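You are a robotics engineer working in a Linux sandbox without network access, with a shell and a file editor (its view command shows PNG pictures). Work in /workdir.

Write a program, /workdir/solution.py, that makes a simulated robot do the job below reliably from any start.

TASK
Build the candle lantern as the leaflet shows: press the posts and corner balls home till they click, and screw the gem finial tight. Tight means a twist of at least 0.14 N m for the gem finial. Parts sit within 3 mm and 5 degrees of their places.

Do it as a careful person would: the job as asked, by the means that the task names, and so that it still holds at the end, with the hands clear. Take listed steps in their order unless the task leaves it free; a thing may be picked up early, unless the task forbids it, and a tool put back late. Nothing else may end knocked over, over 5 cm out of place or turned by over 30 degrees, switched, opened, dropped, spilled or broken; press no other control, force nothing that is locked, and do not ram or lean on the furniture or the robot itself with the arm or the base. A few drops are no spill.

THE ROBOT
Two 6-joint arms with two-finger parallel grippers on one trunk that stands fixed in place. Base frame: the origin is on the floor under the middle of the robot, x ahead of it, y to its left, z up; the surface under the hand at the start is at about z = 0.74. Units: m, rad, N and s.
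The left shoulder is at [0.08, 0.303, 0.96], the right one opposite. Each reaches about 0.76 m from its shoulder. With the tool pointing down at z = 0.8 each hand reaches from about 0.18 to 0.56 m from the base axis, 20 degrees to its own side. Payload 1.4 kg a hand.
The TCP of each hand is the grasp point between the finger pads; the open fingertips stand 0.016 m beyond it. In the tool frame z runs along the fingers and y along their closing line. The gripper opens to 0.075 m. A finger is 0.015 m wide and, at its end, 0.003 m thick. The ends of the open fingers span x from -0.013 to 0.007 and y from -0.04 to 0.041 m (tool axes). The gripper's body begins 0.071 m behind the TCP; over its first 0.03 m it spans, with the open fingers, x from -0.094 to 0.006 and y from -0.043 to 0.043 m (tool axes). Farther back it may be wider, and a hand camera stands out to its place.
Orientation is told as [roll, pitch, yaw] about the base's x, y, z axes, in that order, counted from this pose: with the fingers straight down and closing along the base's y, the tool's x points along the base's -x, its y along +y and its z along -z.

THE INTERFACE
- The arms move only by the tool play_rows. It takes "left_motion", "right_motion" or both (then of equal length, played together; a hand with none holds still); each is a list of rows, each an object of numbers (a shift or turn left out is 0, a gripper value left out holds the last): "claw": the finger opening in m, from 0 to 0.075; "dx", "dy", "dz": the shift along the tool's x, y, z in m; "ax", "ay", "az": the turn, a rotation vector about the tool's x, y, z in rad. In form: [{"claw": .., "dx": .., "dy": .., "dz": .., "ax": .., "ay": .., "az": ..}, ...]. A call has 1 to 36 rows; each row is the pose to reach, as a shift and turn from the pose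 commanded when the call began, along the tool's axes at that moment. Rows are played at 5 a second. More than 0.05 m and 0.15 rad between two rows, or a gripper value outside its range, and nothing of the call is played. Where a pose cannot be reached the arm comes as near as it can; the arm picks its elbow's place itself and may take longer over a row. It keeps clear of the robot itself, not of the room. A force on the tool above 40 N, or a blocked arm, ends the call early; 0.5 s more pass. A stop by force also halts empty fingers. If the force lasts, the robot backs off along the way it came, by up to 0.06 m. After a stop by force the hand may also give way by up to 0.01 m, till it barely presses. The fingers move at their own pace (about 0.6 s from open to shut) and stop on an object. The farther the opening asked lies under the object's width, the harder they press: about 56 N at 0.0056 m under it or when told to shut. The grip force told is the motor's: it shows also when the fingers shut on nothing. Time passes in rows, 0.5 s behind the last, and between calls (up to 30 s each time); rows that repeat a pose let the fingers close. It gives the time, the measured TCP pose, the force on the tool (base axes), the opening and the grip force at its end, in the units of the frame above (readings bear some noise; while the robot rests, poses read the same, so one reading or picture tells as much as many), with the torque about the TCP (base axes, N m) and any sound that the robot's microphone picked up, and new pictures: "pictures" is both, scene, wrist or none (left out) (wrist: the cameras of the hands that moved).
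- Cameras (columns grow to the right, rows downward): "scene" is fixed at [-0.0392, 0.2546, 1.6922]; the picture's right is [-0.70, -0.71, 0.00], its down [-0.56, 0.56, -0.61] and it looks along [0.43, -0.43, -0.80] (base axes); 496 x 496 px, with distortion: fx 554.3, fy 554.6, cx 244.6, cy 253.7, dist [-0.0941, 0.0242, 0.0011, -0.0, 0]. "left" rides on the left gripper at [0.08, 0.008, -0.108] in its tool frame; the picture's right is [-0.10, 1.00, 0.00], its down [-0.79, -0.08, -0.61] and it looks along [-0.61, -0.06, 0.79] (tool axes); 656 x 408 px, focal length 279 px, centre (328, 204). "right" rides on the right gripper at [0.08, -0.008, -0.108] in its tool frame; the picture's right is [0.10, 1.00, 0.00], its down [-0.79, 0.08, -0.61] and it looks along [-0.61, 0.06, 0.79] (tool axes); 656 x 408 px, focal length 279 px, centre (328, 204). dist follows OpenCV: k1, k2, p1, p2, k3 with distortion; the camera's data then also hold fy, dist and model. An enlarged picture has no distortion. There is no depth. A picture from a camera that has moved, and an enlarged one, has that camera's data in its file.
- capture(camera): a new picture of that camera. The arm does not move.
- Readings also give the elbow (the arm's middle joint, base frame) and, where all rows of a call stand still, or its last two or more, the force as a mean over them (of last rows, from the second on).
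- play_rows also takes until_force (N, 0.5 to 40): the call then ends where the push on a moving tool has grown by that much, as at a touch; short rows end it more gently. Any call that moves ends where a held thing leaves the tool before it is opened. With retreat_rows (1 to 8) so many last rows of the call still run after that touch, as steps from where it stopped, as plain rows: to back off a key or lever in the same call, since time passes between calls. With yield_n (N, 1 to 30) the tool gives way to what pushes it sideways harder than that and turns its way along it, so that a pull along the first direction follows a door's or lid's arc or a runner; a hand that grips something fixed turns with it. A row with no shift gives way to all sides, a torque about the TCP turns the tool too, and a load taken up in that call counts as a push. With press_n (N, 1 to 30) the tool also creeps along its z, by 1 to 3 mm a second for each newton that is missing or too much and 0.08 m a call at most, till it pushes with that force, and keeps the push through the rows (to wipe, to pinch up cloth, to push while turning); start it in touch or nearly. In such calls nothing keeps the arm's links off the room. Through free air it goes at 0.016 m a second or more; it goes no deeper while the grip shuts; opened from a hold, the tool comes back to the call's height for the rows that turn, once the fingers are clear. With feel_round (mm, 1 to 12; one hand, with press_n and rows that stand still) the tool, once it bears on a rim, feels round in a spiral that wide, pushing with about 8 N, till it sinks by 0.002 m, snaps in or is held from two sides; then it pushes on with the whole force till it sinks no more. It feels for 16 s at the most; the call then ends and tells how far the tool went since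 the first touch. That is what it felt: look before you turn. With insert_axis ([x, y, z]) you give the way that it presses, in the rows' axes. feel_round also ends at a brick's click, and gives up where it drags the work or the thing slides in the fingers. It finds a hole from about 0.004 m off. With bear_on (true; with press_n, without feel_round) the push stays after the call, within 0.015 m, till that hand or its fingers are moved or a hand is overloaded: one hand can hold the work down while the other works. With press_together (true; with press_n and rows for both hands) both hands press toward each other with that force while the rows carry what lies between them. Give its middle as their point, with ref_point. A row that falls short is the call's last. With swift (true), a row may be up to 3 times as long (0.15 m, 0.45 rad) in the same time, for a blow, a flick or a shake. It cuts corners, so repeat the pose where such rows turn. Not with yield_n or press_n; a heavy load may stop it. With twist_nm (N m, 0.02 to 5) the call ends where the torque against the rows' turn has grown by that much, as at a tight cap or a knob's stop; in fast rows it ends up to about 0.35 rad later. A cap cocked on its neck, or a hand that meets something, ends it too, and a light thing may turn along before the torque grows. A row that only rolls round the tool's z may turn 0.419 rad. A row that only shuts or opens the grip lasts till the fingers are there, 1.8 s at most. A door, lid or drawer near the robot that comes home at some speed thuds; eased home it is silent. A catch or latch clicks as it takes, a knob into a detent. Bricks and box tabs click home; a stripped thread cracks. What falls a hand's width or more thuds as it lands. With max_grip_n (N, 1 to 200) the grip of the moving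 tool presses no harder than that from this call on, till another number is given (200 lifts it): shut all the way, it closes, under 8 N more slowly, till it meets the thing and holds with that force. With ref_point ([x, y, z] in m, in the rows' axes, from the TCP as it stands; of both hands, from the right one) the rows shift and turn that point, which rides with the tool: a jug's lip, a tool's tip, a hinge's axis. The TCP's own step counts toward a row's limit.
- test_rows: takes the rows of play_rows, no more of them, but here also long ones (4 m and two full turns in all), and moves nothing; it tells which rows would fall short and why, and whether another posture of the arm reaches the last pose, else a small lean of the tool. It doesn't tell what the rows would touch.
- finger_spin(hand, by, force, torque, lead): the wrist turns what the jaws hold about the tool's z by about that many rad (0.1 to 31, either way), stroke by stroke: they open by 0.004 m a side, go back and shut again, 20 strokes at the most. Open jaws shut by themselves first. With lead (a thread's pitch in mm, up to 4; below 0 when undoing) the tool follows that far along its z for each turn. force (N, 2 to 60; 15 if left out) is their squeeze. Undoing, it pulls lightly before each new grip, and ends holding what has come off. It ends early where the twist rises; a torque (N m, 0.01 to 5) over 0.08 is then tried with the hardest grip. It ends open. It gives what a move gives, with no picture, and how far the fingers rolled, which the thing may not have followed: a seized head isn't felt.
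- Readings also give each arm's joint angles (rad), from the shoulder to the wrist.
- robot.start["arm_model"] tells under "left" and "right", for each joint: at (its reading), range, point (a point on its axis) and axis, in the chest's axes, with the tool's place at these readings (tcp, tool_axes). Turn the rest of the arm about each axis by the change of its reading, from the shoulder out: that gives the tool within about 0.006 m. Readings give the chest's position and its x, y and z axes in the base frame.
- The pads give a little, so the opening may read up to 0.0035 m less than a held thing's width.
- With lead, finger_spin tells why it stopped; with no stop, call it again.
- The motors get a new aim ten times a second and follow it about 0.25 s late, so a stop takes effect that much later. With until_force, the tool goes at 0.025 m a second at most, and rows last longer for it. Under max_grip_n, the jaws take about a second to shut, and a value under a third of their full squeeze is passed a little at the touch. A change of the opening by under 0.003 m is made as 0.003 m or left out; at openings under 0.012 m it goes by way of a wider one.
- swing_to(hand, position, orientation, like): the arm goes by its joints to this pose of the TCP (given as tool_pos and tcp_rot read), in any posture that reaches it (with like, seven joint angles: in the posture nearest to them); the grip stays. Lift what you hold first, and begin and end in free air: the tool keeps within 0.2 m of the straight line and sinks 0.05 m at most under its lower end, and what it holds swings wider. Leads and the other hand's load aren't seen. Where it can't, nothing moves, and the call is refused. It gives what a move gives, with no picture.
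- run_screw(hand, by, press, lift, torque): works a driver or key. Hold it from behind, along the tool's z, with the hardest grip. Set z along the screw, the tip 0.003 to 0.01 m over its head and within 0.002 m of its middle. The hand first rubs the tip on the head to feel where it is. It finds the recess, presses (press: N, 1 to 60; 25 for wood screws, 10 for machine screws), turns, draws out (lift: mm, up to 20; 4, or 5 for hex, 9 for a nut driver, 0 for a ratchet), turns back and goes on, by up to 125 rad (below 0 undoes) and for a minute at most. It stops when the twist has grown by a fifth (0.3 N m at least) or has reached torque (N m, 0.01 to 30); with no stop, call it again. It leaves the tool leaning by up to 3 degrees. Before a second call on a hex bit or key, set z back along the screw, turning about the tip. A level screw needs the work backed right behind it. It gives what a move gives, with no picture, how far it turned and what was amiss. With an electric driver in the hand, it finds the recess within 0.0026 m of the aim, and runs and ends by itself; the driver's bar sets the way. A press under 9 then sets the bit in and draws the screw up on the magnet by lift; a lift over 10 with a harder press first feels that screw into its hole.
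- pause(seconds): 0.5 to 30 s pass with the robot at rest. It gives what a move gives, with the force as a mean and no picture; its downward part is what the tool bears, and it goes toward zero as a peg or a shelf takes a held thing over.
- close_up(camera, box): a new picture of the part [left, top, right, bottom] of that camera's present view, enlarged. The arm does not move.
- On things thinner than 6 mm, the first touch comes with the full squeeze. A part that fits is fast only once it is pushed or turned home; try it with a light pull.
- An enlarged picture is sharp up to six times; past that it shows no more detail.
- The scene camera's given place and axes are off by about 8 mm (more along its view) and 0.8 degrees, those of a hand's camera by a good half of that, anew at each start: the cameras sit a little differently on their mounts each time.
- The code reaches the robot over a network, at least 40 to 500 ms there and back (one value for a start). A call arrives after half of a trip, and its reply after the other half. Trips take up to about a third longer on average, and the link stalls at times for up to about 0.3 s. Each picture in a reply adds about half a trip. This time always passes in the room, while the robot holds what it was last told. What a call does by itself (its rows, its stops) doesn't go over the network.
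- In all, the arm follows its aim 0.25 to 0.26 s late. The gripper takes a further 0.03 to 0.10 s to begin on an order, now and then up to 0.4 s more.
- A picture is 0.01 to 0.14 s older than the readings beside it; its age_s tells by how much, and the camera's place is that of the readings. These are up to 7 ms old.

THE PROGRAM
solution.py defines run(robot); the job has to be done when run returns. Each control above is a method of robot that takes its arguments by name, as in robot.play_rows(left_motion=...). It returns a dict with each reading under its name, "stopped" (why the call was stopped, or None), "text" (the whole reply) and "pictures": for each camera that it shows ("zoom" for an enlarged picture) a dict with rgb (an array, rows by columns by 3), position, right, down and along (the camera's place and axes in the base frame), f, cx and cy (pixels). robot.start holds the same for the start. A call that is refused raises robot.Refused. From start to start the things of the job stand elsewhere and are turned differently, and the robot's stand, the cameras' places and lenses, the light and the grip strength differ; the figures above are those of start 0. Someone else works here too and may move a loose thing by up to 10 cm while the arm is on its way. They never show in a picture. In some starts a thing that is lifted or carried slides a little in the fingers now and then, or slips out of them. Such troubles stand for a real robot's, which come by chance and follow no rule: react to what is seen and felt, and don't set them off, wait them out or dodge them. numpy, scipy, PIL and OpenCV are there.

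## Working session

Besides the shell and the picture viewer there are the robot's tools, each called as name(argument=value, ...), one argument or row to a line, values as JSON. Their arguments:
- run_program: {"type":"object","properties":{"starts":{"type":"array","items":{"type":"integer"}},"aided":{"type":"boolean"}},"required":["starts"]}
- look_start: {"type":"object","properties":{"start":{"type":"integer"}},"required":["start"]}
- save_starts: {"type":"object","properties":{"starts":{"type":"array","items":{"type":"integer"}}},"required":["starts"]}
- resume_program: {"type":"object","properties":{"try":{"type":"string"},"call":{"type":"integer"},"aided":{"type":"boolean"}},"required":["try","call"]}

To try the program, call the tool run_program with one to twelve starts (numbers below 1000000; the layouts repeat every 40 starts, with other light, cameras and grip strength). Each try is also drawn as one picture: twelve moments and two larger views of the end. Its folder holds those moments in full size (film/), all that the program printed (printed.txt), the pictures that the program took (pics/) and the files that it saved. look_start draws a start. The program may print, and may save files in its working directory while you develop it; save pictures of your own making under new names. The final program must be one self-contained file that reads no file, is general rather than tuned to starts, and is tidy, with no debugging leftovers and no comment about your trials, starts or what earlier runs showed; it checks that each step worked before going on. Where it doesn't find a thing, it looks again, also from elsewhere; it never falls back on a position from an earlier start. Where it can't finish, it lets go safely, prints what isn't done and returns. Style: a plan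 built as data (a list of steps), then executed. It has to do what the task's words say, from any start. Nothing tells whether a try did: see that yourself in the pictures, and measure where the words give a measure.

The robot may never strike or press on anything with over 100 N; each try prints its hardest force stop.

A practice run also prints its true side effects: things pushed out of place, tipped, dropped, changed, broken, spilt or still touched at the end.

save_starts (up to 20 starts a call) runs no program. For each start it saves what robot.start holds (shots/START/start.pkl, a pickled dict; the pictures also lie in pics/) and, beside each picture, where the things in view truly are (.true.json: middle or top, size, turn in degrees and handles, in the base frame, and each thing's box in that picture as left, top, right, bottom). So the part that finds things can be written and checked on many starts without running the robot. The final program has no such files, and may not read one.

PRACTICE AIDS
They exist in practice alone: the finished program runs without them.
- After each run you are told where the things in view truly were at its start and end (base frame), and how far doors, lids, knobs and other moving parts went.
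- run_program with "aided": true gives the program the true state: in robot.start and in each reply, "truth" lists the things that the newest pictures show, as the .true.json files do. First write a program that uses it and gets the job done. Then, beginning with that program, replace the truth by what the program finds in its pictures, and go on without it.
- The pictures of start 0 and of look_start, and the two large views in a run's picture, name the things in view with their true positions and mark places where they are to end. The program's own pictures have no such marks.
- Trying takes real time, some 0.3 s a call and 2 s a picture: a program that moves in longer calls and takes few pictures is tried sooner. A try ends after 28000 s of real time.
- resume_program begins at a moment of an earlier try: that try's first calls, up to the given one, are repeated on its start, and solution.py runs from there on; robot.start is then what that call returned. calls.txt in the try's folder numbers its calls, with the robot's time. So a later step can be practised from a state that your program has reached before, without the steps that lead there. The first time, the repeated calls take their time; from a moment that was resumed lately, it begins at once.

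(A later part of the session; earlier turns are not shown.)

View /workdir/tmp/a.png

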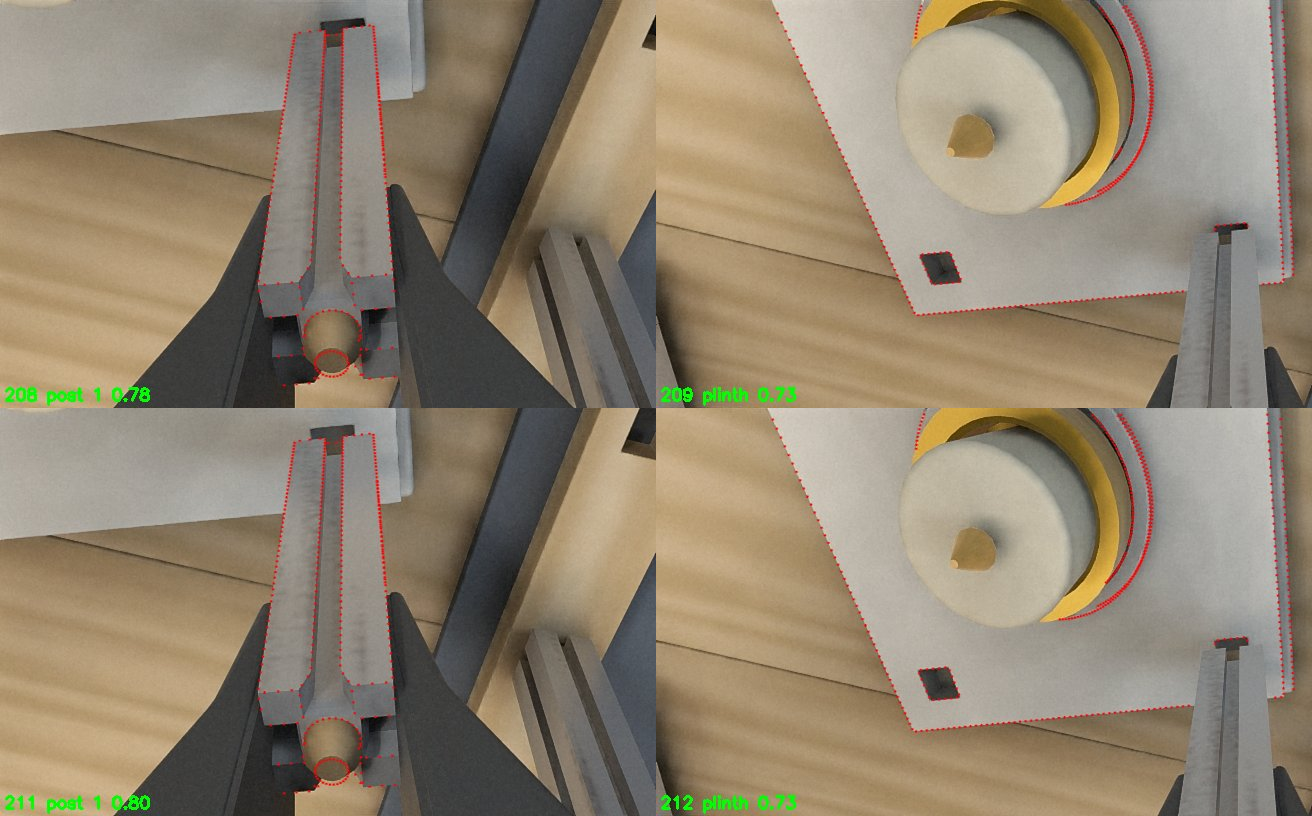

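```bash
cd /workdir; wc -l src/*.py; cat dev/build.sh; cat dev/m2.py
```

```text
   104 src/a_geom.py
   138 src/b_shape.py
   184 src/c_parts.py
   303 src/d_vision.py
    79 src/e_kin.py
   106 src/f_belief.py
   212 src/g_arm.py
   148 src/h_room.py
   275 src/i_station.py
   110 src/j_grasps.py
   396 src/k_skills.py
    74 src/l_plan.py
  2129 total
#!/bin/bash
# build.sh [dev-main]: solution.py from the modules (+ hook and a dev main)
cd /workdir
if [ -n "$1" ]; then cat src/*.py dev/hook.py dev/$1.py > solution.py; else cat src/*.py > solution.py; fi
python -c "import solution" && wc -l solution.py; rm -rf __pycache__
RESUME=None;UPTO=99
def FIX(S):pass
def run(robot):
    spy=Spy(robot);S=None;troubles=[]
    global log
    log0=log
    def log(*a):
        log0(*a)
        if a[0]=='TROUBLE':troubles.append('%d %s'%(STATE['n'],str(a[3])[:48].replace('the ','')))
    try:
        if RESUME:
            S=restore(spy,RESUME if isinstance(RESUME,str) else RESUME(robot));FIX(S)
        else:
            S=Builder(spy);S.done=0
        STATE['S']=S
        while S.done<min(UPTO,len(PLAN)):
            step=PLAN[S.done];checkpoint(S,step.name)
            carry_out(S,step);S.done+=1
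        checkpoint(S,'end')
    except Trouble as e:print('STOP',step.name,e)
    except Exception:log(traceback.format_exc());print(traceback.format_exc()[-500:])
    try:report(S);withdraw(S)
    except Exception:log(traceback.format_exc());print(traceback.format_exc()[-300:])
    print('calls',STATE['n'],'done',S.done,'; '.join(troubles)[:400])
```

```bash
cd /workdir; cat src/a_geom.py src/b_shape.py src/c_parts.py
```

```text
import collections
import functools
import itertools
import math
import re

import cv2
import numpy as np
from scipy.linalg import block_diag
from scipy.sparse.csgraph import dijkstra
from scipy.spatial import ConvexHull
from scipy.spatial.transform import Rotation

# ---------------------------------------------------------------------------
# Poses
# ---------------------------------------------------------------------------

MM = 0.001
DEG = math.pi / 180
UP = np.array([0.0, 0.0, 1.0])
FINGERS_DOWN = np.diag([-1.0, 1.0, -1.0])


def unit(v):
    v = np.asarray(v, float)
    return v / np.maximum(np.linalg.norm(v, axis=-1, keepdims=True), 1e-12)


def turn(vector):
    return cv2.Rodrigues(np.asarray(vector, float))[0]


def turn_of(R):
    return Rotation.from_matrix(R).as_rotvec()


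def pose(p=(0, 0, 0), R=None):
    T = np.eye(4)
    T[:3, 3] = p
    if R is not None:
        T[:3, :3] = R
    return T


def yawed(angle):
    return pose(R=turn(UP * angle))


def inv(T):
    return pose(-T[:3, :3].T @ T[:3, 3], T[:3, :3].T)


def moved(T, points):
    return np.asarray(points, float) @ T[:3, :3].T + T[:3, 3]


def raised(T, height):
    return pose(UP * height) @ T


def lifted(height):
    return lambda T: raised(T, height)


def backed(distance):
    """Takes tool poses back along their own z."""
    return lambda T: T @ pose((0, 0, -distance))


def swivelled(angle, point):
    """A turn of the room about the vertical through a point."""
    return pose(point) @ yawed(angle) @ pose(-np.asarray(point))


def nudged(T, step):
    """T shifted by step[:3] and turned by step[3:] about its own origin, in the outer axes."""
    return pose(T[:3, 3] + step[:3], turn(step[3:]) @ T[:3, :3])


def gap(A, B):
    """The step that nudges B onto A."""
    return np.r_[A[:3, 3] - B[:3, 3], turn_of(A[:3, :3] @ B[:3, :3].T)]


def cross_matrix(v):
    return np.array([[0, -v[2], v[1]], [v[2], 0, -v[0]], [-v[1], v[0], 0]])


def yaw_of(T):
    return math.atan2(T[1, 0] - T[0, 1], T[0, 0] + T[1, 1])


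def tilt_of(T):
    return math.acos(np.clip(T[2, 2], -1, 1))


def tool_pose(p, yaw=0.0, tilt=0.0, lean=0.0):
    """Fingers down, then leant about the finger width, tilted away from the camera, and yawed."""
    return pose(p, turn([0, 0, yaw]) @ turn([0, -tilt, 0]) @ turn([lean, 0, 0]) @ FINGERS_DOWN)


def spread(shift, angle):
    """A pose covariance from standard deviations."""
    return np.diag(np.r_[np.broadcast_to(shift, 3), np.broadcast_to(angle, 3)] ** 2)


# ---------------------------------------------------------------------------
# Shapes: edges for the cameras, convex solids for occlusion and clearance
# ---------------------------------------------------------------------------

def hull_planes(corners):
    planes = ConvexHull(corners).equations
    return planes[np.unique(np.round(planes, 5), axis=0, return_index=True)[1]]


def box_corners(x, y, z):
    return np.array(list(itertools.product(x, y, z)), float)


class Shape:
    """Built from profiles given in mm as (half width, height, weight of that rim), bottom to top
    along the outside; a rim of weight 0 is not looked for."""

    def __init__(self, spacing=2.0):
        self.spacing = spacing
        self.marks = np.zeros((0, 14))
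        self.cones, self.spheres, self.solids, self.corners = [], [], [], []

    def line(self, a, b, normal_a, normal_b, weight=1.0, dark=0):
        """dark: +1 if the side of normal_b looks darker than that of normal_a, -1 if lighter."""
        a, b = np.array(a, float), np.array(b, float)
        length = np.linalg.norm(b - a)
        count = max(1, round(length / self.spacing))
        share = weight * min(1.0, length / count / self.spacing)
        tangent = unit(b - a)
        if np.dot(np.cross(normal_a, normal_b), tangent) < 0:
            tangent = -tangent
        rest = np.r_[tangent, unit(normal_a), unit(normal_b), share, dark]
        if weight > 0:
            at = a + np.outer((np.arange(count) + 0.5) / count, b - a)
            self.marks = np.vstack([self.marks, np.c_[at * MM, np.tile(rest, (count, 1))]])
        return self

    def lathe(self, profile, sides=0, at=(0, 0), ribs=1.0, stretch=(1, 1), dark=0, phase=0.5):
        """A body of revolution (sides=0) or a prism with that many sides."""
        count = sides or max(12, round(2 * math.pi * max(p[0] for p in profile) / self.spacing))
        angles = (np.arange(count + 1) + phase) * 2 * math.pi / count
        ring = np.c_[np.cos(angles), np.sin(angles)]
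        faces = unit(ring[1:] + ring[:-1])
        ring = ring / math.cos(math.pi / count) * stretch
        slopes = [unit([q[1] - p[1], p[0] - q[0]]) for p, q in zip(profile, profile[1:])]

        def corner(level, k):
            return np.r_[at + ring[k] * profile[level][0], profile[level][1]]

        def normal(level, k):
            return np.r_[faces[k % count] * slopes[level][0], slopes[level][1]]

        for level, k in itertools.product(range(1, len(profile) - 1), range(count)):
            self.line(corner(level, k), corner(level, k + 1), normal(level - 1, k), normal(level, k),
                      profile[level][2], dark)
        for level, (p, q) in enumerate(zip(profile, profile[1:])):
            if p[1] == q[1] or not ribs:
                continue
            if sides:
                for k in range(count):
                    self.line(corner(level, k), corner(level + 1, k), normal(level, k - 1), normal(level, k), ribs)
            elif q[1] > p[1]:
                self.cones.append((np.array(at) * MM, np.array([p[:2], q[:2]]) * MM, ribs))
        return self

    def solid(self, corners):
        corners = np.array(corners, float) * MM
        self.solids.append(hull_planes(corners))
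        self.corners.append(corners)
        return self

    def block(self, profile, sides=12, at=(0, 0), phase=0.5):
        angles = (np.arange(sides) + phase) * 2 * math.pi / sides
        ring = np.c_[np.cos(angles), np.sin(angles)] / (math.cos(math.pi / sides) if sides < 12 else 1)
        return self.solid([np.r_[at + r * point, z] for r, z in profile for point in ring])

    def box(self, x, y, z, top=1.0, foot=0.2, ribs=0.3):
        profile = [(0, z[0], 0), (1, z[0], foot), (1, z[1], top), (0, z[1], 0)]
        self.lathe(profile, 4, (np.mean(x), np.mean(y)), ribs, (np.ptp(x) / 2, np.ptp(y) / 2))
        return self.solid(box_corners(x, y, z))

    def add(self, other, T):
        marks = other.marks.copy()
        marks[:, :12] = (marks[:, :12].reshape(-1, 3) @ T[:3, :3].T).reshape(-1, 12)
        marks[:, :3] += T[:3, 3]
        self.marks = np.vstack([self.marks, marks * np.r_[np.ones(12), other.spacing / self.spacing, 1]])
        for corners in other.corners:
            self.solid(moved(T, corners) / MM)
        return self

    def edges(self, eye):
        """Points, tangents, weights and dark sides of the edges turned towards an eye (own frame)."""
        m = self.marks
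        sight = unit(eye - m[:, :3])
        facing_a, facing_b = (m[:, 6:9] * sight).sum(1), (m[:, 9:12] * sight).sum(1)
        keep = np.maximum(facing_a, facing_b) > 0.02
        sliver = (np.minimum(facing_a, facing_b) > 0) & (np.minimum(facing_a, facing_b) < 0.08)
        found = [np.c_[m[:, :6], m[:, 12] * np.where(sliver, 0.3, 1), m[:, 13]][keep]]
        for at, ((r0, z0), (r1, z1)), weight in self.cones:
            out, up = unit([z1 - z0, r0 - r1])
            flat = eye[:2] - at
            cosine = (out * r0 - up * (eye[2] - z0)) / (out * np.linalg.norm(flat) + 1e-12)
            if abs(cosine) < 0.95:
                count = max(1, round((z1 - z0) / MM / self.spacing))
                for side in (1, -1):
                    angle = math.atan2(flat[1], flat[0]) + side * math.acos(cosine)
                    way = np.array([math.cos(angle), math.sin(angle)])
                    a, b = np.r_[at + r0 * way, z0], np.r_[at + r1 * way, z1]
                    points = a + np.outer((np.arange(count) + 0.5) / count, b - a)
                    found.append(np.c_[points, np.tile(np.r_[unit(b - a), weight, 0], (count, 1))])
        for radius, cut in self.spheres:
            distance = np.linalg.norm(eye)
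            a = unit(np.cross(eye, np.eye(3)[np.argmin(np.abs(eye))]))
            b = np.cross(eye / distance, a)
            angles = np.linspace(0, 2 * math.pi, 72, endpoint=False)[:, None]
            rim = np.cos(angles) * a + np.sin(angles) * b
            points = eye * (radius / distance) ** 2 + rim * radius * math.sqrt(1 - (radius / distance) ** 2)
            found.append(np.c_[points, np.cross(eye / distance, rim), np.ones(72), np.zeros(72)][points[:, 2] > cut])
        found = np.vstack(found)
        return found[:, :3], found[:, 3:6], found[:, 6], found[:, 7]

    def hides(self, eye, points, margin=-0.25 * MM):
        """Which points lie behind or inside the solids, grown by the margin (own frame)."""
        hidden = np.zeros(len(points), bool)
        for planes in self.solids:
            at_eye = planes[:, :3] @ eye + planes[:, 3] - margin
            at_point = points @ planes[:, :3].T + planes[:, 3] - margin
            crossing = at_eye / np.where(at_eye == at_point, 1e-12, at_eye - at_point)
            enter = np.where((at_eye > 0) & (at_point <= 0), crossing, 0).max(1)
            leave = np.where((at_eye <= 0) & (at_point > 0), crossing, 1).min(1)
            hidden |= (enter < leave) & ~((at_eye > 0) & (at_point > 0)).any(1)
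        return hidden

    def distance(self, points):
        """A lower bound of each point's distance to the solids, negative inside (own frame)."""
        return np.min([(points @ planes[:, :3].T + planes[:, 3]).max(1) for planes in self.solids], axis=0)


# ---------------------------------------------------------------------------
# The kit (mm; each part's z is up as it sits in the lantern)
# ---------------------------------------------------------------------------

TABLE = 0.74
MAT = 8 * MM
CORNERS = np.array([(1, 1), (-1, 1), (-1, -1), (1, -1)])
QUARTERS = [turn(UP * k * math.pi / 2) for k in range(4)]
RACK_PLACES = (-102, -34, 34, 102)
X, Y, Z = np.eye(3)


def plinth_shape():
    s = Shape().lathe([(66, 2, 0), (70, 7, 0.5), (66, 11, 0), (66, 20, 1), (0, 20, 0)], 4, ribs=0)
    s.lathe([(66, 20, 0), (31.9, 20, 0.2), (31.9, 25.5, 0.6), (27.1, 25.5, 0.6), (27.1, 20, 0)], ribs=0)
    for corner in CORNERS:
        s.lathe([(9, 20, 0), (5.3, 20, 2), (5.3, 10, 0)], 4, 50 * corner, ribs=0, dark=1)
    return s.block([(66, 0), (66, 20)], 4).block([(70, 0), (70, 9)], 4).block([(31.9, 20), (31.9, 25.5)])


def cup_shape():
    s = Shape().lathe([(24.5, 0, 0), (26, 1.5, 0.7), (26, 24, 1), (21.1, 24, 1), (19.7, 22, 0.4), (19.7, 4, 0)])
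    return s.block([(26, 0), (26, 24)])


def candle_shape():
    s = Shape().lathe([(17.3, 0, 0), (19, 1.7, 1), (19, 46.5, 1), (0, 46.5, 0)])
    s.lathe([(2, 48, 0), (4.3, 53.5, 0), (0.7, 67, 0)])
    return s.block([(19, 0), (19, 46)]).block([(3.5, 46), (0.5, 67)], 4)


def post_shape():
    s = Shape()
    for R in QUARTERS:
        s.line(R @ (9, 9, 0), R @ (9, 9, 100), R @ X, R @ Y)
        for out, side in (R.T[:2], R.T[1::-1]):
            foot, flare, mouth = 9 * out + 2 * side, 9 * out + 2 * side + 96 * Z, 9 * out + 3.5 * side + 100 * Z
            s.line(foot, flare, out, -side, 0.7).line(flare, mouth, out, Z / 2 - side)
            s.line(mouth, 9 * (out + side) + 100 * Z, out, Z, 2).line(mouth, 3.5 * (out + side) + 100 * Z, Z, Z / 2 - side, 2)
            s.line(foot, 9 * (out + side), out, -Z, 2)
        s.solid(np.vstack([box_corners((2, 9), (2, 9), (0, 96)), box_corners((3.5, 9), (3.5, 9), (100,))]) @ R.T)
    s.lathe([(9, 100, 0), (3.9, 100, 1), (3.9, 105, 0), (2.2, 106.7, 1), (0, 106.7, 0)]).block([(3.9, 100), (3.9, 105), (2.2, 107)])
    s.lathe([(0, -10, 0), (3.5, -10, 1), (5, -8.5, 1), (5, 0, 0)], 4)
    return s.block([(3.5, -10), (5, -8.5), (5, 0)], 4).block([(4, 0), (4, 100)], 4)


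def pane_shape():
    s = Shape(3).box((-44, 44), (-1.5, 1.5), (0, 98), 1, 1, 1)
    window = np.array([(-36, 0, 8), (36, 0, 8), (36, 0, 90), (-36, 0, 90)])
    for face, (a, b) in itertools.product((Y, -Y), zip(window, np.roll(window, -1, 0))):
        s.line(a + 1.5 * face, b + 1.5 * face, face, face + 0.01 * (49 * Z - (a + b) / 2), 0.5)
    return s


def frame_shape():
    s = Shape().lathe([(37, 14.3, 0), (37, 0, 0.3), (64, 0, 0.5), (64, 14.3, 1), (37, 14.3, 1), (37, 0, 0)], 4, ribs=0.5)
    for corner, R in zip(CORNERS, QUARTERS):
        s.lathe([(9, 14.3, 0), (2.9, 14.3, 1), (2.9, 20.3, 0), (2, 21.5, 1), (0, 21.5, 0)], 0, 53 * corner)
        s.solid(box_corners((37, 64), (-64, 64), (0, 14)) @ R.T).block([(2.9, 14), (2.9, 21.7)], 4, 53 * corner)
    return s


def ball_shape():
    s = Shape(1).lathe([(3.2, 0, 0), (3.2, -7, 0.5), (4.2, -8, 1), (8.26, -8, 1), (11.5, -2, 0)], ribs=0)
    s.spheres.append((11.5 * MM, -8 * MM))
    return s.block([(8.26, -8), (11, -3), (11, 3), (8, 8), (3, 11)])


def roof_shape():
    s = Shape().lathe([(0, 0, 0), (40, 0, 0.5), (40, 4, 1), (15, 22, 0.7), (15, 38, 1), (0, 38, 0)], 4)
    s.lathe([(9, 38, 0), (2.4, 38, 1), (2.4, 46, 0), (1.8, 47, 0.5), (0, 47, 0)]).block([(2.2, 38), (2.2, 47)], 4)
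    return s.block([(40, 0), (40, 4), (15, 22)], 4).block([(15, 22), (15, 38)], 4).block([(36, -6), (36, 0)], 4)


def finial_shape():
    profile = [(7.8, 0), (13, 5), (13, 16), (7.5, 24)]
    s = Shape(1.5).lathe([(0, 0, 0)] + [(*p, 1) for p in profile] + [(0, 24, 0)], 8)
    return s.lathe([(2.6, 3, 0), (2.6, 0, 2), (7, 0, 0)], ribs=0, dark=-1).block(profile, 8)


def rack_shape():
    """The tray of the walls; its origin is on the table, in the middle of the row of posts."""
    s = Shape(6).box((-143, 150), (-30, 188), (0, 8), ribs=0).box((150, 156), (-30, 188), (0, 32), 0.3, 0, 0.3)
    s.box((-120, 120), (-15.5, 15.5), (8, 20), 0.7)
    for x, side in itertools.product(RACK_PLACES, (1, -1)):
        s.box((x + 2 * side, x + 8 * side)[::side], (76, 164), (8, 20), 0.3, 0.1)
    return s


def tray_shape():
    return Shape(6).box((-145, 145), (-128.5, 128.5), (0, 8), ribs=0).box((145, 151), (-128.5, 128.5), (0, 32), 0.3, 0, 0.3)


# A finger's sections: z, the x of its back edge, and the y of its inner and outer face.
FINGER = np.array([(16, -6.5, 0, 2.8), (-11, -30, 0.8, 7.6), (-25, -53, 1.7, 13.5), (-35, -95, 2.4, 17.6),
                   (-50, -95, 3, 24)])
FINGER_FRONT = 5.6


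@functools.lru_cache(maxsize=None)
def hand_shape(opening):
    """The gripper at an opening in whole tenths of a mm; its edges are those that its own camera sees."""
    s = Shape()
    for side in (1, -1):
        def at(x, y, z):
            return x, side * (y + opening / 20), z
        for a, b, other, weight in (((0, 16), (2.8, 16), Z, 3), ((2.8, 16), (7.6, -11), side * Y, 1),
                                    ((7.6, -11), (19.7, -40), side * Y, 1), ((0, 16), (0.8, -11), -side * Y, 0.3),
                                    ((0.8, -11), (2.7, -40), -side * Y, 0.3)):
            s.line(at(FINGER_FRONT, *a), at(FINGER_FRONT, *b), X, other, weight)
        s.line(at(-6.5, 0, 16), at(-30.3, 0.7, -12), -side * Y, Z - X).line(at(-6.5, 0, 16), at(FINGER_FRONT, 0, 16), -side * Y, Z)
        for pair in zip(FINGER, FINGER[1:]):
            s.solid([at(x, y, z) for z, back, *faces in pair for x in (back, FINGER_FRONT) for y in faces])
    half = max(46, opening / 20 + 24)
    s.solid(box_corners((-97, 8), (-half, half), (-85, -50))).solid(box_corners((-97, -10), (-33, 33), (-200, -85)))
    return s


@functools.lru_cache(maxsize=None)
def hand_hull(opening):
    """The gripper with its camera, at an opening in whole mm."""
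    s = Shape().add(hand_shape(10 * opening), np.eye(4))
    return s.solid(box_corners((64, 104), (-22, 22), (-134, -92))).solid(box_corners((-10, 70), (-10, 10), (-140, -110)))


# Colours as ranges of warmth, (red - blue) / (red + blue), and of brightness relative to the table.
TEAL, GOLD, SLATE = (-1, -0.25, 0.15, 9), (0.36, 1, 0.2, 9), (-0.3, 0.04, 0.2, 0.95)
PALE, GREY = (-0.12, 0.16, 0.66, 9), (-0.15, 0.15, 0.3, 9)


class Kind:
    """spins: how many turns about z look the same (0: round). rests: the tilt, height and roll of each way that it
    can lie. It is gripped along its y, where it is width thick, at one of the pinches (x, y, z, cost), with the
    fingertips reaching depth beyond. entry: how far above its seat it comes clear."""

    def __init__(self, shape, spins, tint, rests=((0, 0),), width=0, pinches=(), depth=0, entry=0, leans=(0,),
                 twists=(0,), core=None):
        self.shape, self.spins, self.tint, self.width, self.entry = shape, spins, tint, width * MM, entry * MM
        self.rests = [pose(UP * height * MM, turn(Y * tilt * DEG) @ turn(UP * sum(roll) * DEG))
                      for tilt, height, *roll in rests]
        self.corners = np.vstack(shape.corners)
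        self.middle = (self.corners.min(0) + self.corners.max(0)) / 2
        self.radius = np.linalg.norm(self.corners - self.middle, axis=1).max()
        inside = np.random.default_rng(0).uniform(self.corners.min(0), self.corners.max(0), (2000, 3))
        self.core = inside[shape.distance(inside) < -MM][:30] if core is None else np.array(core) * MM
        self.turns = np.array([yawed(a) for a in np.linspace(0, 2 * math.pi, spins or 24, endpoint=False)])
        self.pad = np.array([-1, 0, FINGER[0, 0] - depth]) * MM
        self.top = max((pinch[2] * MM for pinch in pinches), default=0) + self.pad[2]
        ways = list(itertools.product(pinches, twists, np.arange(-180, 180, 12), leans))
        self.grasps = np.array([tool_pose(np.array(pinch[:3]) * MM, *np.radians(angles)) @ pose(-self.pad)
                                for pinch, *angles in ways])
        self.awkward = np.array([pinch[3] + (lean / 20) ** 2 for pinch, _, _, lean in ways])

    def yaws(self, rest, step):
        """The turns about the vertical that are worth telling apart when it lies in this way."""
        upright = abs(rest[2, 2]) > 0.99
        span = {0: 0, 1: 40 * DEG}.get(self.spins, 2 * math.pi / max(self.spins, 1)) if upright else 2 * math.pi
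        count = max(1, math.ceil(span / step))
        return (np.arange(count) - count // 2) * span / count


PANE_BORDER = [(x, 0, z) for x in range(-40, 41, 10) for z in (54, 74, 94) if abs(x) == 40 or z == 94]
PANE_PINCHES = [(0, 0, 86, 1), (-14, 0, 76, 0), (14, 0, 76, 0), (-26, 0, 86, 2), (26, 0, 86, 2)]
PLINTH = Kind(plinth_shape(), 4, PALE, ((0, 0),), 63.8, [(0, 0, 23, 0)], 2, 8, twists=range(0, 360, 15))
PLINTH.turns = PLINTH.turns[:1]     # it keeps its heading when it is moved
CUP = Kind(cup_shape(), 0, GOLD, ((0, 0), (180, 24), (90, 26)), 52, [(0, 0, 16, 0)], 9, 5)
CANDLE = Kind(candle_shape(), 0, PALE, ((0, 0), (90, 19)), 38, [(0, 0, 33, 0), (0, 0, 14, 0.5)], 9, 21)
POST = Kind(post_shape(), 4, GREY, ((90, 9),), 18, [(0, 0, 78, 0), (0, 0, 89, 1), (0, 0, 45, 3)], 8, 10)
MIRROR, PANE = (Kind(pane_shape(), 2, tint, ((90, 1.5, 90),), 3, PANE_PINCHES, 10, 98, core=PANE_BORDER)
                for tint in (GOLD, GREY))
FRAME = Kind(frame_shape(), 4, PALE, ((0, 0),), 27, [(0, y, z, z / 2 - 4) for y in (50.5, -50.5) for z in (8, 10)], 5, 7)
BALL = Kind(ball_shape(), 0, GREY, ((0, 9),), 23, [(0, 0, 0, 0)], 4.5, 8, (0, -20, 20))
ROOF = Kind(roof_shape(), 4, (-0.12, 0.16, 0.45, 9), ((0, 6),), 30, [(0, 0, 31, 0)], 6, 7)
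FINIAL = Kind(finial_shape(), 8, TEAL, ((0, 0), (180, 24), (90, 13), (124.5, 19.8), (46, 5.6)), 26, [(0, 0, 11, 0)], 6, 3)

POST_HOLES = [pose((x * MM, 0, 20 * MM)) for x in RACK_PLACES]
PANE_SLOTS = [pose((x * MM, 120 * MM, MAT), QUARTERS[1]) for x in RACK_PLACES]
TRAY = Kind(tray_shape(), 1, SLATE)
RACK = Kind(rack_shape(), 1, SLATE, core=list(itertools.product(range(-130, 131, 30), (-24, 30, 55, 178), (8,))))
FULL_RACK = Kind(functools.reduce(lambda shape, hole: shape.add(POST.shape, hole), POST_HOLES, rack_shape()), 1, SLATE,
                 core=RACK.core / MM)
FLAT = (PLINTH, TRAY, RACK, FULL_RACK)
```

```bash
cd /workdir; cat src/d_vision.py
```

```text
# ---------------------------------------------------------------------------
# Pictures and the fitting of shapes to them
# ---------------------------------------------------------------------------

DIRECTIONS = 12


class Lens:
    """A camera's pinhole data and its place as the robot reads it."""

    def __init__(self, data):
        self.height, self.width = np.shape(data["rgb"])[:2]
        self.f, self.centre = float(data["f"]), np.float32([data["cx"], data["cy"]]) - 0.5
        axes = np.array([data["right"], data["down"], data["along"]]).T
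        self.read_pose = pose(data["position"], Rotation.from_matrix(axes).as_matrix())

    def project(self, points):
        return points[..., :2] / np.maximum(points[..., 2:], 1e-3) * self.f + self.centre

    def rays(self, pixels):
        flat = (np.asarray(pixels, float) - self.centre) / self.f
        return unit(np.concatenate([flat, np.ones(flat.shape[:-1] + (1,))], -1))

    def shows(self, points, border=3):
        u, v = np.moveaxis(self.project(points), -1, 0)
        return ((points[..., 2] > 0.03) & (u > border) & (v > border)
                & (u < self.width - 1 - border) & (v < self.height - 1 - border))


class Picture(Lens):
    """One picture with the edge maps derived from it."""

    def __init__(self, data, level=160.0):
        super().__init__(data)
        self.level = level
        self.rgb = np.asarray(data["rgb"], np.float32)
        self.soft = cv2.GaussianBlur(self.rgb, (0, 0), 0.8)
        wide = cv2.GaussianBlur(self.rgb, (0, 0), 1.2)
        self.slopes = [cv2.Sobel(wide, cv2.CV_32F, 1 - k, k) / 8 for k in (0, 1)]
        steepness = np.sqrt((self.slopes[0] ** 2 + self.slopes[1] ** 2).mean(2))
        self.floor = float(np.clip(2.2 * np.median(steepness), 1.5, 4.0))
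        self.maps = {}

    def sample(self, pixels):
        pixels = np.asarray(pixels, np.float32)
        return cv2.remap(self.soft, pixels.reshape(len(pixels), -1, 2), None, cv2.INTER_LINEAR,
                         borderMode=cv2.BORDER_REPLICATE).reshape(pixels.shape[:-1] + (3,))

    def share(self, tint, pixels):
        """The share of the pixels (last axis but one) that have this tint."""
        if tint not in self.maps:
            red, _, blue = np.moveaxis(self.soft, 2, 0)
            warmth, light = (red - blue) / (red + blue + 10), self.soft.mean(2) / self.level
            self.maps[tint] = (warmth > tint[0]) & (warmth < tint[1]) & (light > tint[2]) & (light < tint[3])
        u, v = np.moveaxis(np.rint(pixels).astype(np.int32), -1, 0)
        inside = (u >= 0) & (v >= 0) & (u < self.width) & (v < self.height)
        return (self.maps[tint].take(v * self.width + u, mode="clip") & inside).sum(-1) / np.maximum(inside.sum(-1), 1)

    def edge_maps(self, slack):
        """Per direction, how well an edge within about slack pixels stands out from its surroundings."""
        if 0 not in self.maps:
            xx, yy, xy = ((a * b).mean(2) for a, b in ((self.slopes[0],) * 2, (self.slopes[1],) * 2, self.slopes))
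            root = np.sqrt((xx - yy) ** 2 + 4 * xy ** 2)
            strength = root / (root + self.floor ** 2)
            angle = np.arctan2(2 * xy, xx - yy)
            self.maps[0] = np.array([strength * np.maximum(np.cos(angle - 2 * math.pi * k / DIRECTIONS), 0) ** 4
                                     for k in range(DIRECTIONS)], np.float32)
        if slack not in self.maps:
            disc = cv2.getStructuringElement(cv2.MORPH_ELLIPSE, (2 * (slack // 2) + 1,) * 2)
            near = [cv2.GaussianBlur(cv2.dilate(m, disc), (0, 0), 0.5 * slack) for m in self.maps[0]]
            self.maps[slack] = np.array([m - 0.5 * cv2.blur(m, (8 * slack + 15,) * 2) for m in near])
        return self.maps[slack]

    def edge_score(self, slack, pixels, directions):
        u, v = np.rint(pixels[..., 0]).astype(np.int32), np.rint(pixels[..., 1]).astype(np.int32)
        inside = (u >= 0) & (v >= 0) & (u < self.width) & (v < self.height)
        index = (directions * self.height + v) * self.width + u
        return self.edge_maps(slack).take(index, mode="clip") * inside


def direction_bins(normals):
    return np.rint(np.arctan2(normals[..., 1], normals[..., 0]) * DIRECTIONS / math.pi).astype(np.int32) % DIRECTIONS


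class Outline:
    """The edges of a shape at pose T that a camera can see, as they would lie in a picture."""

    def __init__(self, picture, camera, shape, T, screens=(), limit=500):
        self.picture = picture
        eye, to_camera = camera[:3, 3], inv(camera)
        own_eye = moved(inv(T), eye)
        points, tangents, weights, dark = shape.edges(own_eye)
        self.whole = weights.sum()
        keep = np.flatnonzero(picture.shows(moved(to_camera @ T, points), 5))
        keep = keep[~shape.hides(own_eye, points[keep])]
        for screen, place, margin in screens:
            keep = keep[~screen.hides(moved(inv(place), eye), moved(inv(place) @ T, points[keep]), margin)]
        self.seen = weights[keep].sum()
        everywhere = picture.project(moved(to_camera @ T, points[keep])).astype(np.float32)
        if len(keep) > limit:
            keep = keep[np.linspace(0, len(keep) - 1, limit).astype(int)]
        self.points, self.weights, self.dark = points[keep], weights[keep], dark[keep]
        world = moved(T, self.points)
        c = moved(to_camera, world)
        self.pixels = picture.project(c)
        lens = np.zeros((len(c), 2, 3))
        lens[:, 0, 0] = lens[:, 1, 1] = 1
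        lens[:, :, 2] = -c[:, :2] / c[:, 2:]
        self.scale = picture.f / c[:, 2]
        lens = lens * self.scale[:, None, None] @ to_camera[:3, :3]
        self.flow = np.concatenate([lens, np.cross((world - T[:3, 3])[:, None], lens)], 2)
        along = np.einsum("nij,nj->ni", lens, tangents[keep] @ T[:3, :3].T)
        self.weights = self.weights * np.clip(1.5 * np.linalg.norm(along, axis=1) / self.scale, 0, 1)
        self.along = unit(along)
        self.normals = self.along[:, ::-1] * [1, -1]
        self.jacobian = np.einsum("ni,nij->nj", self.normals, self.flow)
        aside, ahead = (np.abs(np.float32(way) @ everywhere.T - np.float32((way * self.pixels).sum(1))[:, None])
                        for way in (self.normals, self.along))
        crowded = ((aside > 0.6) & (aside < 3) & (ahead < 0.5 * shape.spacing * MM * self.scale[:, None])).any(1)
        self.weights = self.weights * np.where(crowded, 0.25, 1)

    def candidates(self, reach):
        """Offsets and strengths of the picture's edges on a line across each point."""
        steps = np.arange(-reach - 2, reach + 3.0)
        pixels = (self.pixels[:, None, None] + steps[:, None, None] * self.normals[:, None, None]
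                  + np.array([-2.0, 0, 2])[:, None] * self.along[:, None, None])
        colours = self.picture.sample(pixels)
        across = (colours[:, 2:] - colours[:, :-2]).mean(2) / 2
        lengthwise = (colours[:, 1:-1, 2] - colours[:, 1:-1, 0]) / 4
        steep = np.sqrt((across ** 2).mean(2))
        left, mid, right = steep[:, :-2], steep[:, 1:-1], steep[:, 2:]
        offsets = steps[2:-2] + np.clip(0.5 * (left - right) / np.minimum(left - 2 * mid + right, -1e-6), -0.5, 0.5)
        strength = mid ** 2 / (mid ** 2 + self.picture.floor ** 2 + 6 * (lengthwise[:, 1:-1] ** 2).mean(2))
        wrong_side = self.dark[:, None] * across[:, 1:-1].sum(2) > 0
        strength = strength * ((mid > left) & (mid >= right)) * np.where(wrong_side, 0.15, 1)
        return offsets, strength * (0.6 + 0.4 * mid / (mid.max(1, keepdims=True) + 1e-6))


class Fit:
    """A fitted pose; info is what the pictures alone tell about it, around the point T nudged by pull."""

    def __init__(self, T, info=None, pull=None, support=0.0, seen=0.0, length=0.0, surprise=0.0):
        self.T, self.info, self.pull, self.support, self.seen = T, info, pull, support, seen
        self.score = support - 0.004 * surprise
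        self.evidence = length * (self.score - 0.4)


def rough_steps(outlines, cov, wanted):
    """The few most promising steps from the outlines' pose, by a coarse-to-fine random search."""
    flow = np.concatenate([o.flow for o in outlines])
    values, vectors = np.linalg.eigh(cov)
    root = vectors * np.sqrt(np.maximum(values, 0))
    _, travel, axes = np.linalg.svd((flow @ root).reshape(-1, 6) / math.sqrt(len(flow)), full_matrices=False)
    root = root @ axes.T
    slack = 2
    while np.prod(np.maximum(2.2 * travel / slack, 1)) > 3000:
        slack *= 2
    rng = np.random.default_rng(0)
    cells = np.prod(np.maximum(2.2 * travel / slack, 1))
    draws = rng.normal(size=(int(200 + 3 * cells), 6)) * np.where(travel > slack / 3, 1.25, 0)
    draws[0] = 0
    while True:
        score = 0
        for o in outlines:
            shifts = (draws @ (o.flow @ root).reshape(-1, 6).T).astype(np.float32).reshape(len(draws), -1, 2)
            score = score + o.picture.edge_score(slack, o.pixels + shifts, direction_bins(o.normals)) @ o.weights
        score = score / sum(o.weights.sum() for o in outlines) - 0.004 * (draws ** 2).sum(1)
        draws, best = draws[np.argsort(-score)], []
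        while len(draws) and len(best) < (wanted if slack == 1 else 12):
            best.append(draws[0])
            draws = draws[np.linalg.norm((draws - draws[0]) * travel, axis=1) > max(2.5, slack)]
        if slack == 1:
            return [root @ z for z in best]
        jitter = rng.normal(size=(150, 1, 6)) * np.minimum(0.45 * slack / np.maximum(travel, 1e-9), 0.8)
        jitter[0] = 0
        draws, slack = (np.array(best) + jitter).reshape(-1, 6), slack // 2


def refine(pictures, camera, shape, start, prior, cov, screens):
    """Pulls the shape's edges onto the pictures' edges, from a start within a few pixels."""
    T, stiffness = start, np.linalg.inv(cov)
    for widths in ((2.0, 1.6, 1.3, 1.0), (1.0, 0.8, 0.8, 0.8)):
        outlines = [o for o in (Outline(p, camera, shape, T, screens) for p in pictures) if len(o.points) > 3]
        if not outlines:
            return Fit(T)
        offsets, strength = (np.concatenate(part) for part in zip(*(o.candidates(6) for o in outlines)))
        jacobian, weights, scale = (np.concatenate([getattr(o, name) for o in outlines])
                                    for name in ("jacobian", "weights", "scale"))
        variance = (0.4 ** 2 + (0.08 * MM * scale) ** 2) * max(4, weights.sum() / 30)
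        step, away = np.zeros(6), gap(T, prior)
        for width in widths:
            misfit = offsets - (jacobian @ step)[:, None]
            match = strength * np.exp(-0.5 * misfit ** 2 / (width ** 2 + (0.1 * MM * scale[:, None]) ** 2))
            share = match / (match.sum(1, keepdims=True) + 0.15)
            trust = weights * share.sum(1) / variance
            target = (share * offsets).sum(1) / np.maximum(share.sum(1), 1e-9)
            info, pull = jacobian.T * trust @ jacobian, jacobian.T @ (trust * target)
            step = np.linalg.solve(info + stiffness, pull - stiffness @ away)
        T = nudged(T, step)
    support = weights @ match.max(1) / weights.sum()
    away = gap(T, prior)
    seen = min(1.0, sum(o.seen for o in outlines) / outlines[0].whole)
    return Fit(T, info, pull - info @ step, support, seen, sum(o.seen for o in outlines), away @ stiffness @ away)


def fit_shape(pictures, camera, shape, T, cov, screens=(), tries=3):
    """The pose near T (covariance cov) at which the shape explains the pictures best."""
    outlines = [o for o in (Outline(p, camera, shape, T, screens, 200) for p in pictures) if len(o.points) > 3]
    if not outlines:
        return Fit(T)
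    fits = [refine(pictures, camera, shape, nudged(T, step), T, cov, screens)
            for step in rough_steps(outlines, cov, tries)]
    return max(fits, key=lambda fit: fit.score)


def sightings(picture, camera, kind, rests, allowed):
    """(score, pose) of the best places on the table at which the picture shows such a thing, for each way to lie."""
    eye, axes = camera[:3, 3], camera[:3, :3]
    size = kind.radius * picture.f / (1.15 * (eye[2] - TABLE))
    slack = int(np.clip(2 ** round(math.log2(size / 9)), 1, 8))
    floor = TABLE + (0 if kind in FLAT else MAT / 2)
    pixels = np.mgrid[0:picture.width:slack, 0:picture.height:slack].reshape(2, -1).T
    rays, tiles = picture.rays(pixels) @ axes.T, np.floor(pixels / (0.4 * picture.f)) @ [1, 100]
    found = []
    for number, rest in enumerate(rests):
        spots = eye + rays * (floor + moved(rest, kind.middle)[2] - eye[2]) / np.minimum(rays[:, 2:], -0.05)
        usable = allowed(spots)
        for tile in np.unique(tiles[usable]):
            here = spots[usable & (tiles == tile)]
            shifts = np.float32((here - here.mean(0)) @ axes)[:, None]
            for yaw in kind.yaws(rest, 1.3 * slack / min(size, 90)):
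                T = pose(here.mean(0), (yawed(yaw) @ rest)[:3, :3]) @ pose(-kind.middle)
                score = placings(picture, inv(camera) @ T, kind, shifts, slack)
                for _ in range(3):
                    best = score.argmax()
                    found.append((score[best], number, pose(here[best] - here.mean(0)) @ T))
                    score[np.linalg.norm(here - here[best], axis=1) < 0.7 * kind.radius] = 0
    kept = []
    for score, number, T in sorted(found, key=lambda entry: -entry[0])[:300]:
        middle = moved(T, kind.middle)
        if score > 0 and all(number != n or np.linalg.norm(middle - m) > 0.7 * kind.radius for _, _, n, m in kept):
            kept.append((score, T, number, middle))
    return [entry[:2] for entry in kept]


def placings(picture, view, kind, shifts, slack):
    """How well edges and colour match a thing at this pose in the camera's frame, for each of the shifts."""
    core, score = np.float32(moved(view, kind.core)), np.zeros(len(shifts))
    likely = picture.share(kind.tint, picture.project(core[::4] + shifts)) > 0.3
    if likely.any():
        eye = inv(view)[:3, 3]
        points, tangents, weights, _ = kind.shape.edges(eye)
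        marks = np.searchsorted(np.cumsum(weights), (np.arange(60) + 0.5) / 60 * weights.sum())
        marks = marks[~kind.shape.hides(eye, points[marks])]
        seen = np.float32(moved(view, points[marks]))
        along = picture.project(seen + MM * tangents[marks] @ view[:3, :3].T) - picture.project(seen)
        edges = picture.edge_score(slack, picture.project(seen + shifts[likely]), direction_bins(along[:, ::-1] * [1, -1]))
        colour = picture.share(kind.tint, picture.project(core + shifts[likely]))
        score[likely] = (edges.mean(1) + 0.1) * np.minimum(1.25 * colour, 1)
    return score


def ball_attitudes(picture, camera, T):
    """The two likeliest poses of a ball at T that turn its hole towards the camera, if any do."""
    view = inv(camera) @ T
    steps = np.arange(3000) + 0.5
    ways = np.c_[np.cos(2.4 * steps), np.sin(2.4 * steps), 1 - steps / 1500]
    ways[:, :2] *= np.sqrt(1 - ways[:, 2:] ** 2)
    ways = ways[ways @ unit(view[:3, 3]) < -0.25]
    first = unit(np.cross(ways, (0.6, 0.8, 0)))
    angles = np.linspace(0, 2 * math.pi, 20, endpoint=False)[:, None, None]
    ring = (np.cos(angles) * first + np.sin(angles) * np.cross(ways, first)).transpose(1, 0, 2)
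    hole, lip, flat, rim = (picture.project(view[:3, 3] + (8 * ways[:, None] + radius * ring) * MM)
                            for radius in (2, 3.7, 6.2, 8.26))
    slack = 4 if picture.f / view[2, 3] > 3 / MM else 2
    edges = sum(picture.edge_score(slack, circle, direction_bins(
        (np.roll(circle, 1, 1) - np.roll(circle, -1, 1))[..., ::-1] * [1, -1])).mean(1) for circle in (lip, rim)) / 2
    inside, around = (picture.sample(circle).mean(2) for circle in (hole, flat))
    contrast = np.abs(around.mean(1) - inside.mean(1)) / (around.mean(1) + inside.mean(1) + 10)
    score, found = edges + np.minimum(contrast, 0.25) - around.std(1) / around.mean(1), []
    while len(found) < 2 and score.max() > 0.35:
        way = ways[score.argmax()]
        swing = Rotation.align_vectors([-camera[:3, :3] @ way], [T[:3, 2]])[0]
        found.append(pose(T[:3, 3], swing.as_matrix() @ T[:3, :3]))
        score[ways @ way > 0.97] = 0
    return found


def fit_part(picture, camera, body, T, cov, screens, tries=3):
    """As fit_shape; a ball may also have its hole anywhere else."""
    fit = fit_shape([picture], camera, body.shape, T, cov, screens, tries)
    if getattr(body, "kind", None) is BALL and fit.seen > 0.3:
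        sight = unit(camera[:3, 3] - T[:3, 3])
        if sight @ T[:3, 2] < -0.2:
            swing = Rotation.align_vectors([UP if sight[2] > 0.4 else sight], [T[:3, 2]])[0].as_matrix()
            blank = fit_shape([picture], camera, body.shape, pose(T[:3, 3], swing @ T[:3, :3]), cov, screens, tries)
            fit = max(fit, blank, key=lambda entry: entry.evidence)
        for there in ball_attitudes(picture, camera, fit.T):
            holed = fit_shape([picture], camera, body.shape, there, spread(0.5 * MM, 4 * DEG), screens, 1)
            fit = holed if holed.evidence > max(fit.evidence, 0) + 4 else fit
    return fit
```

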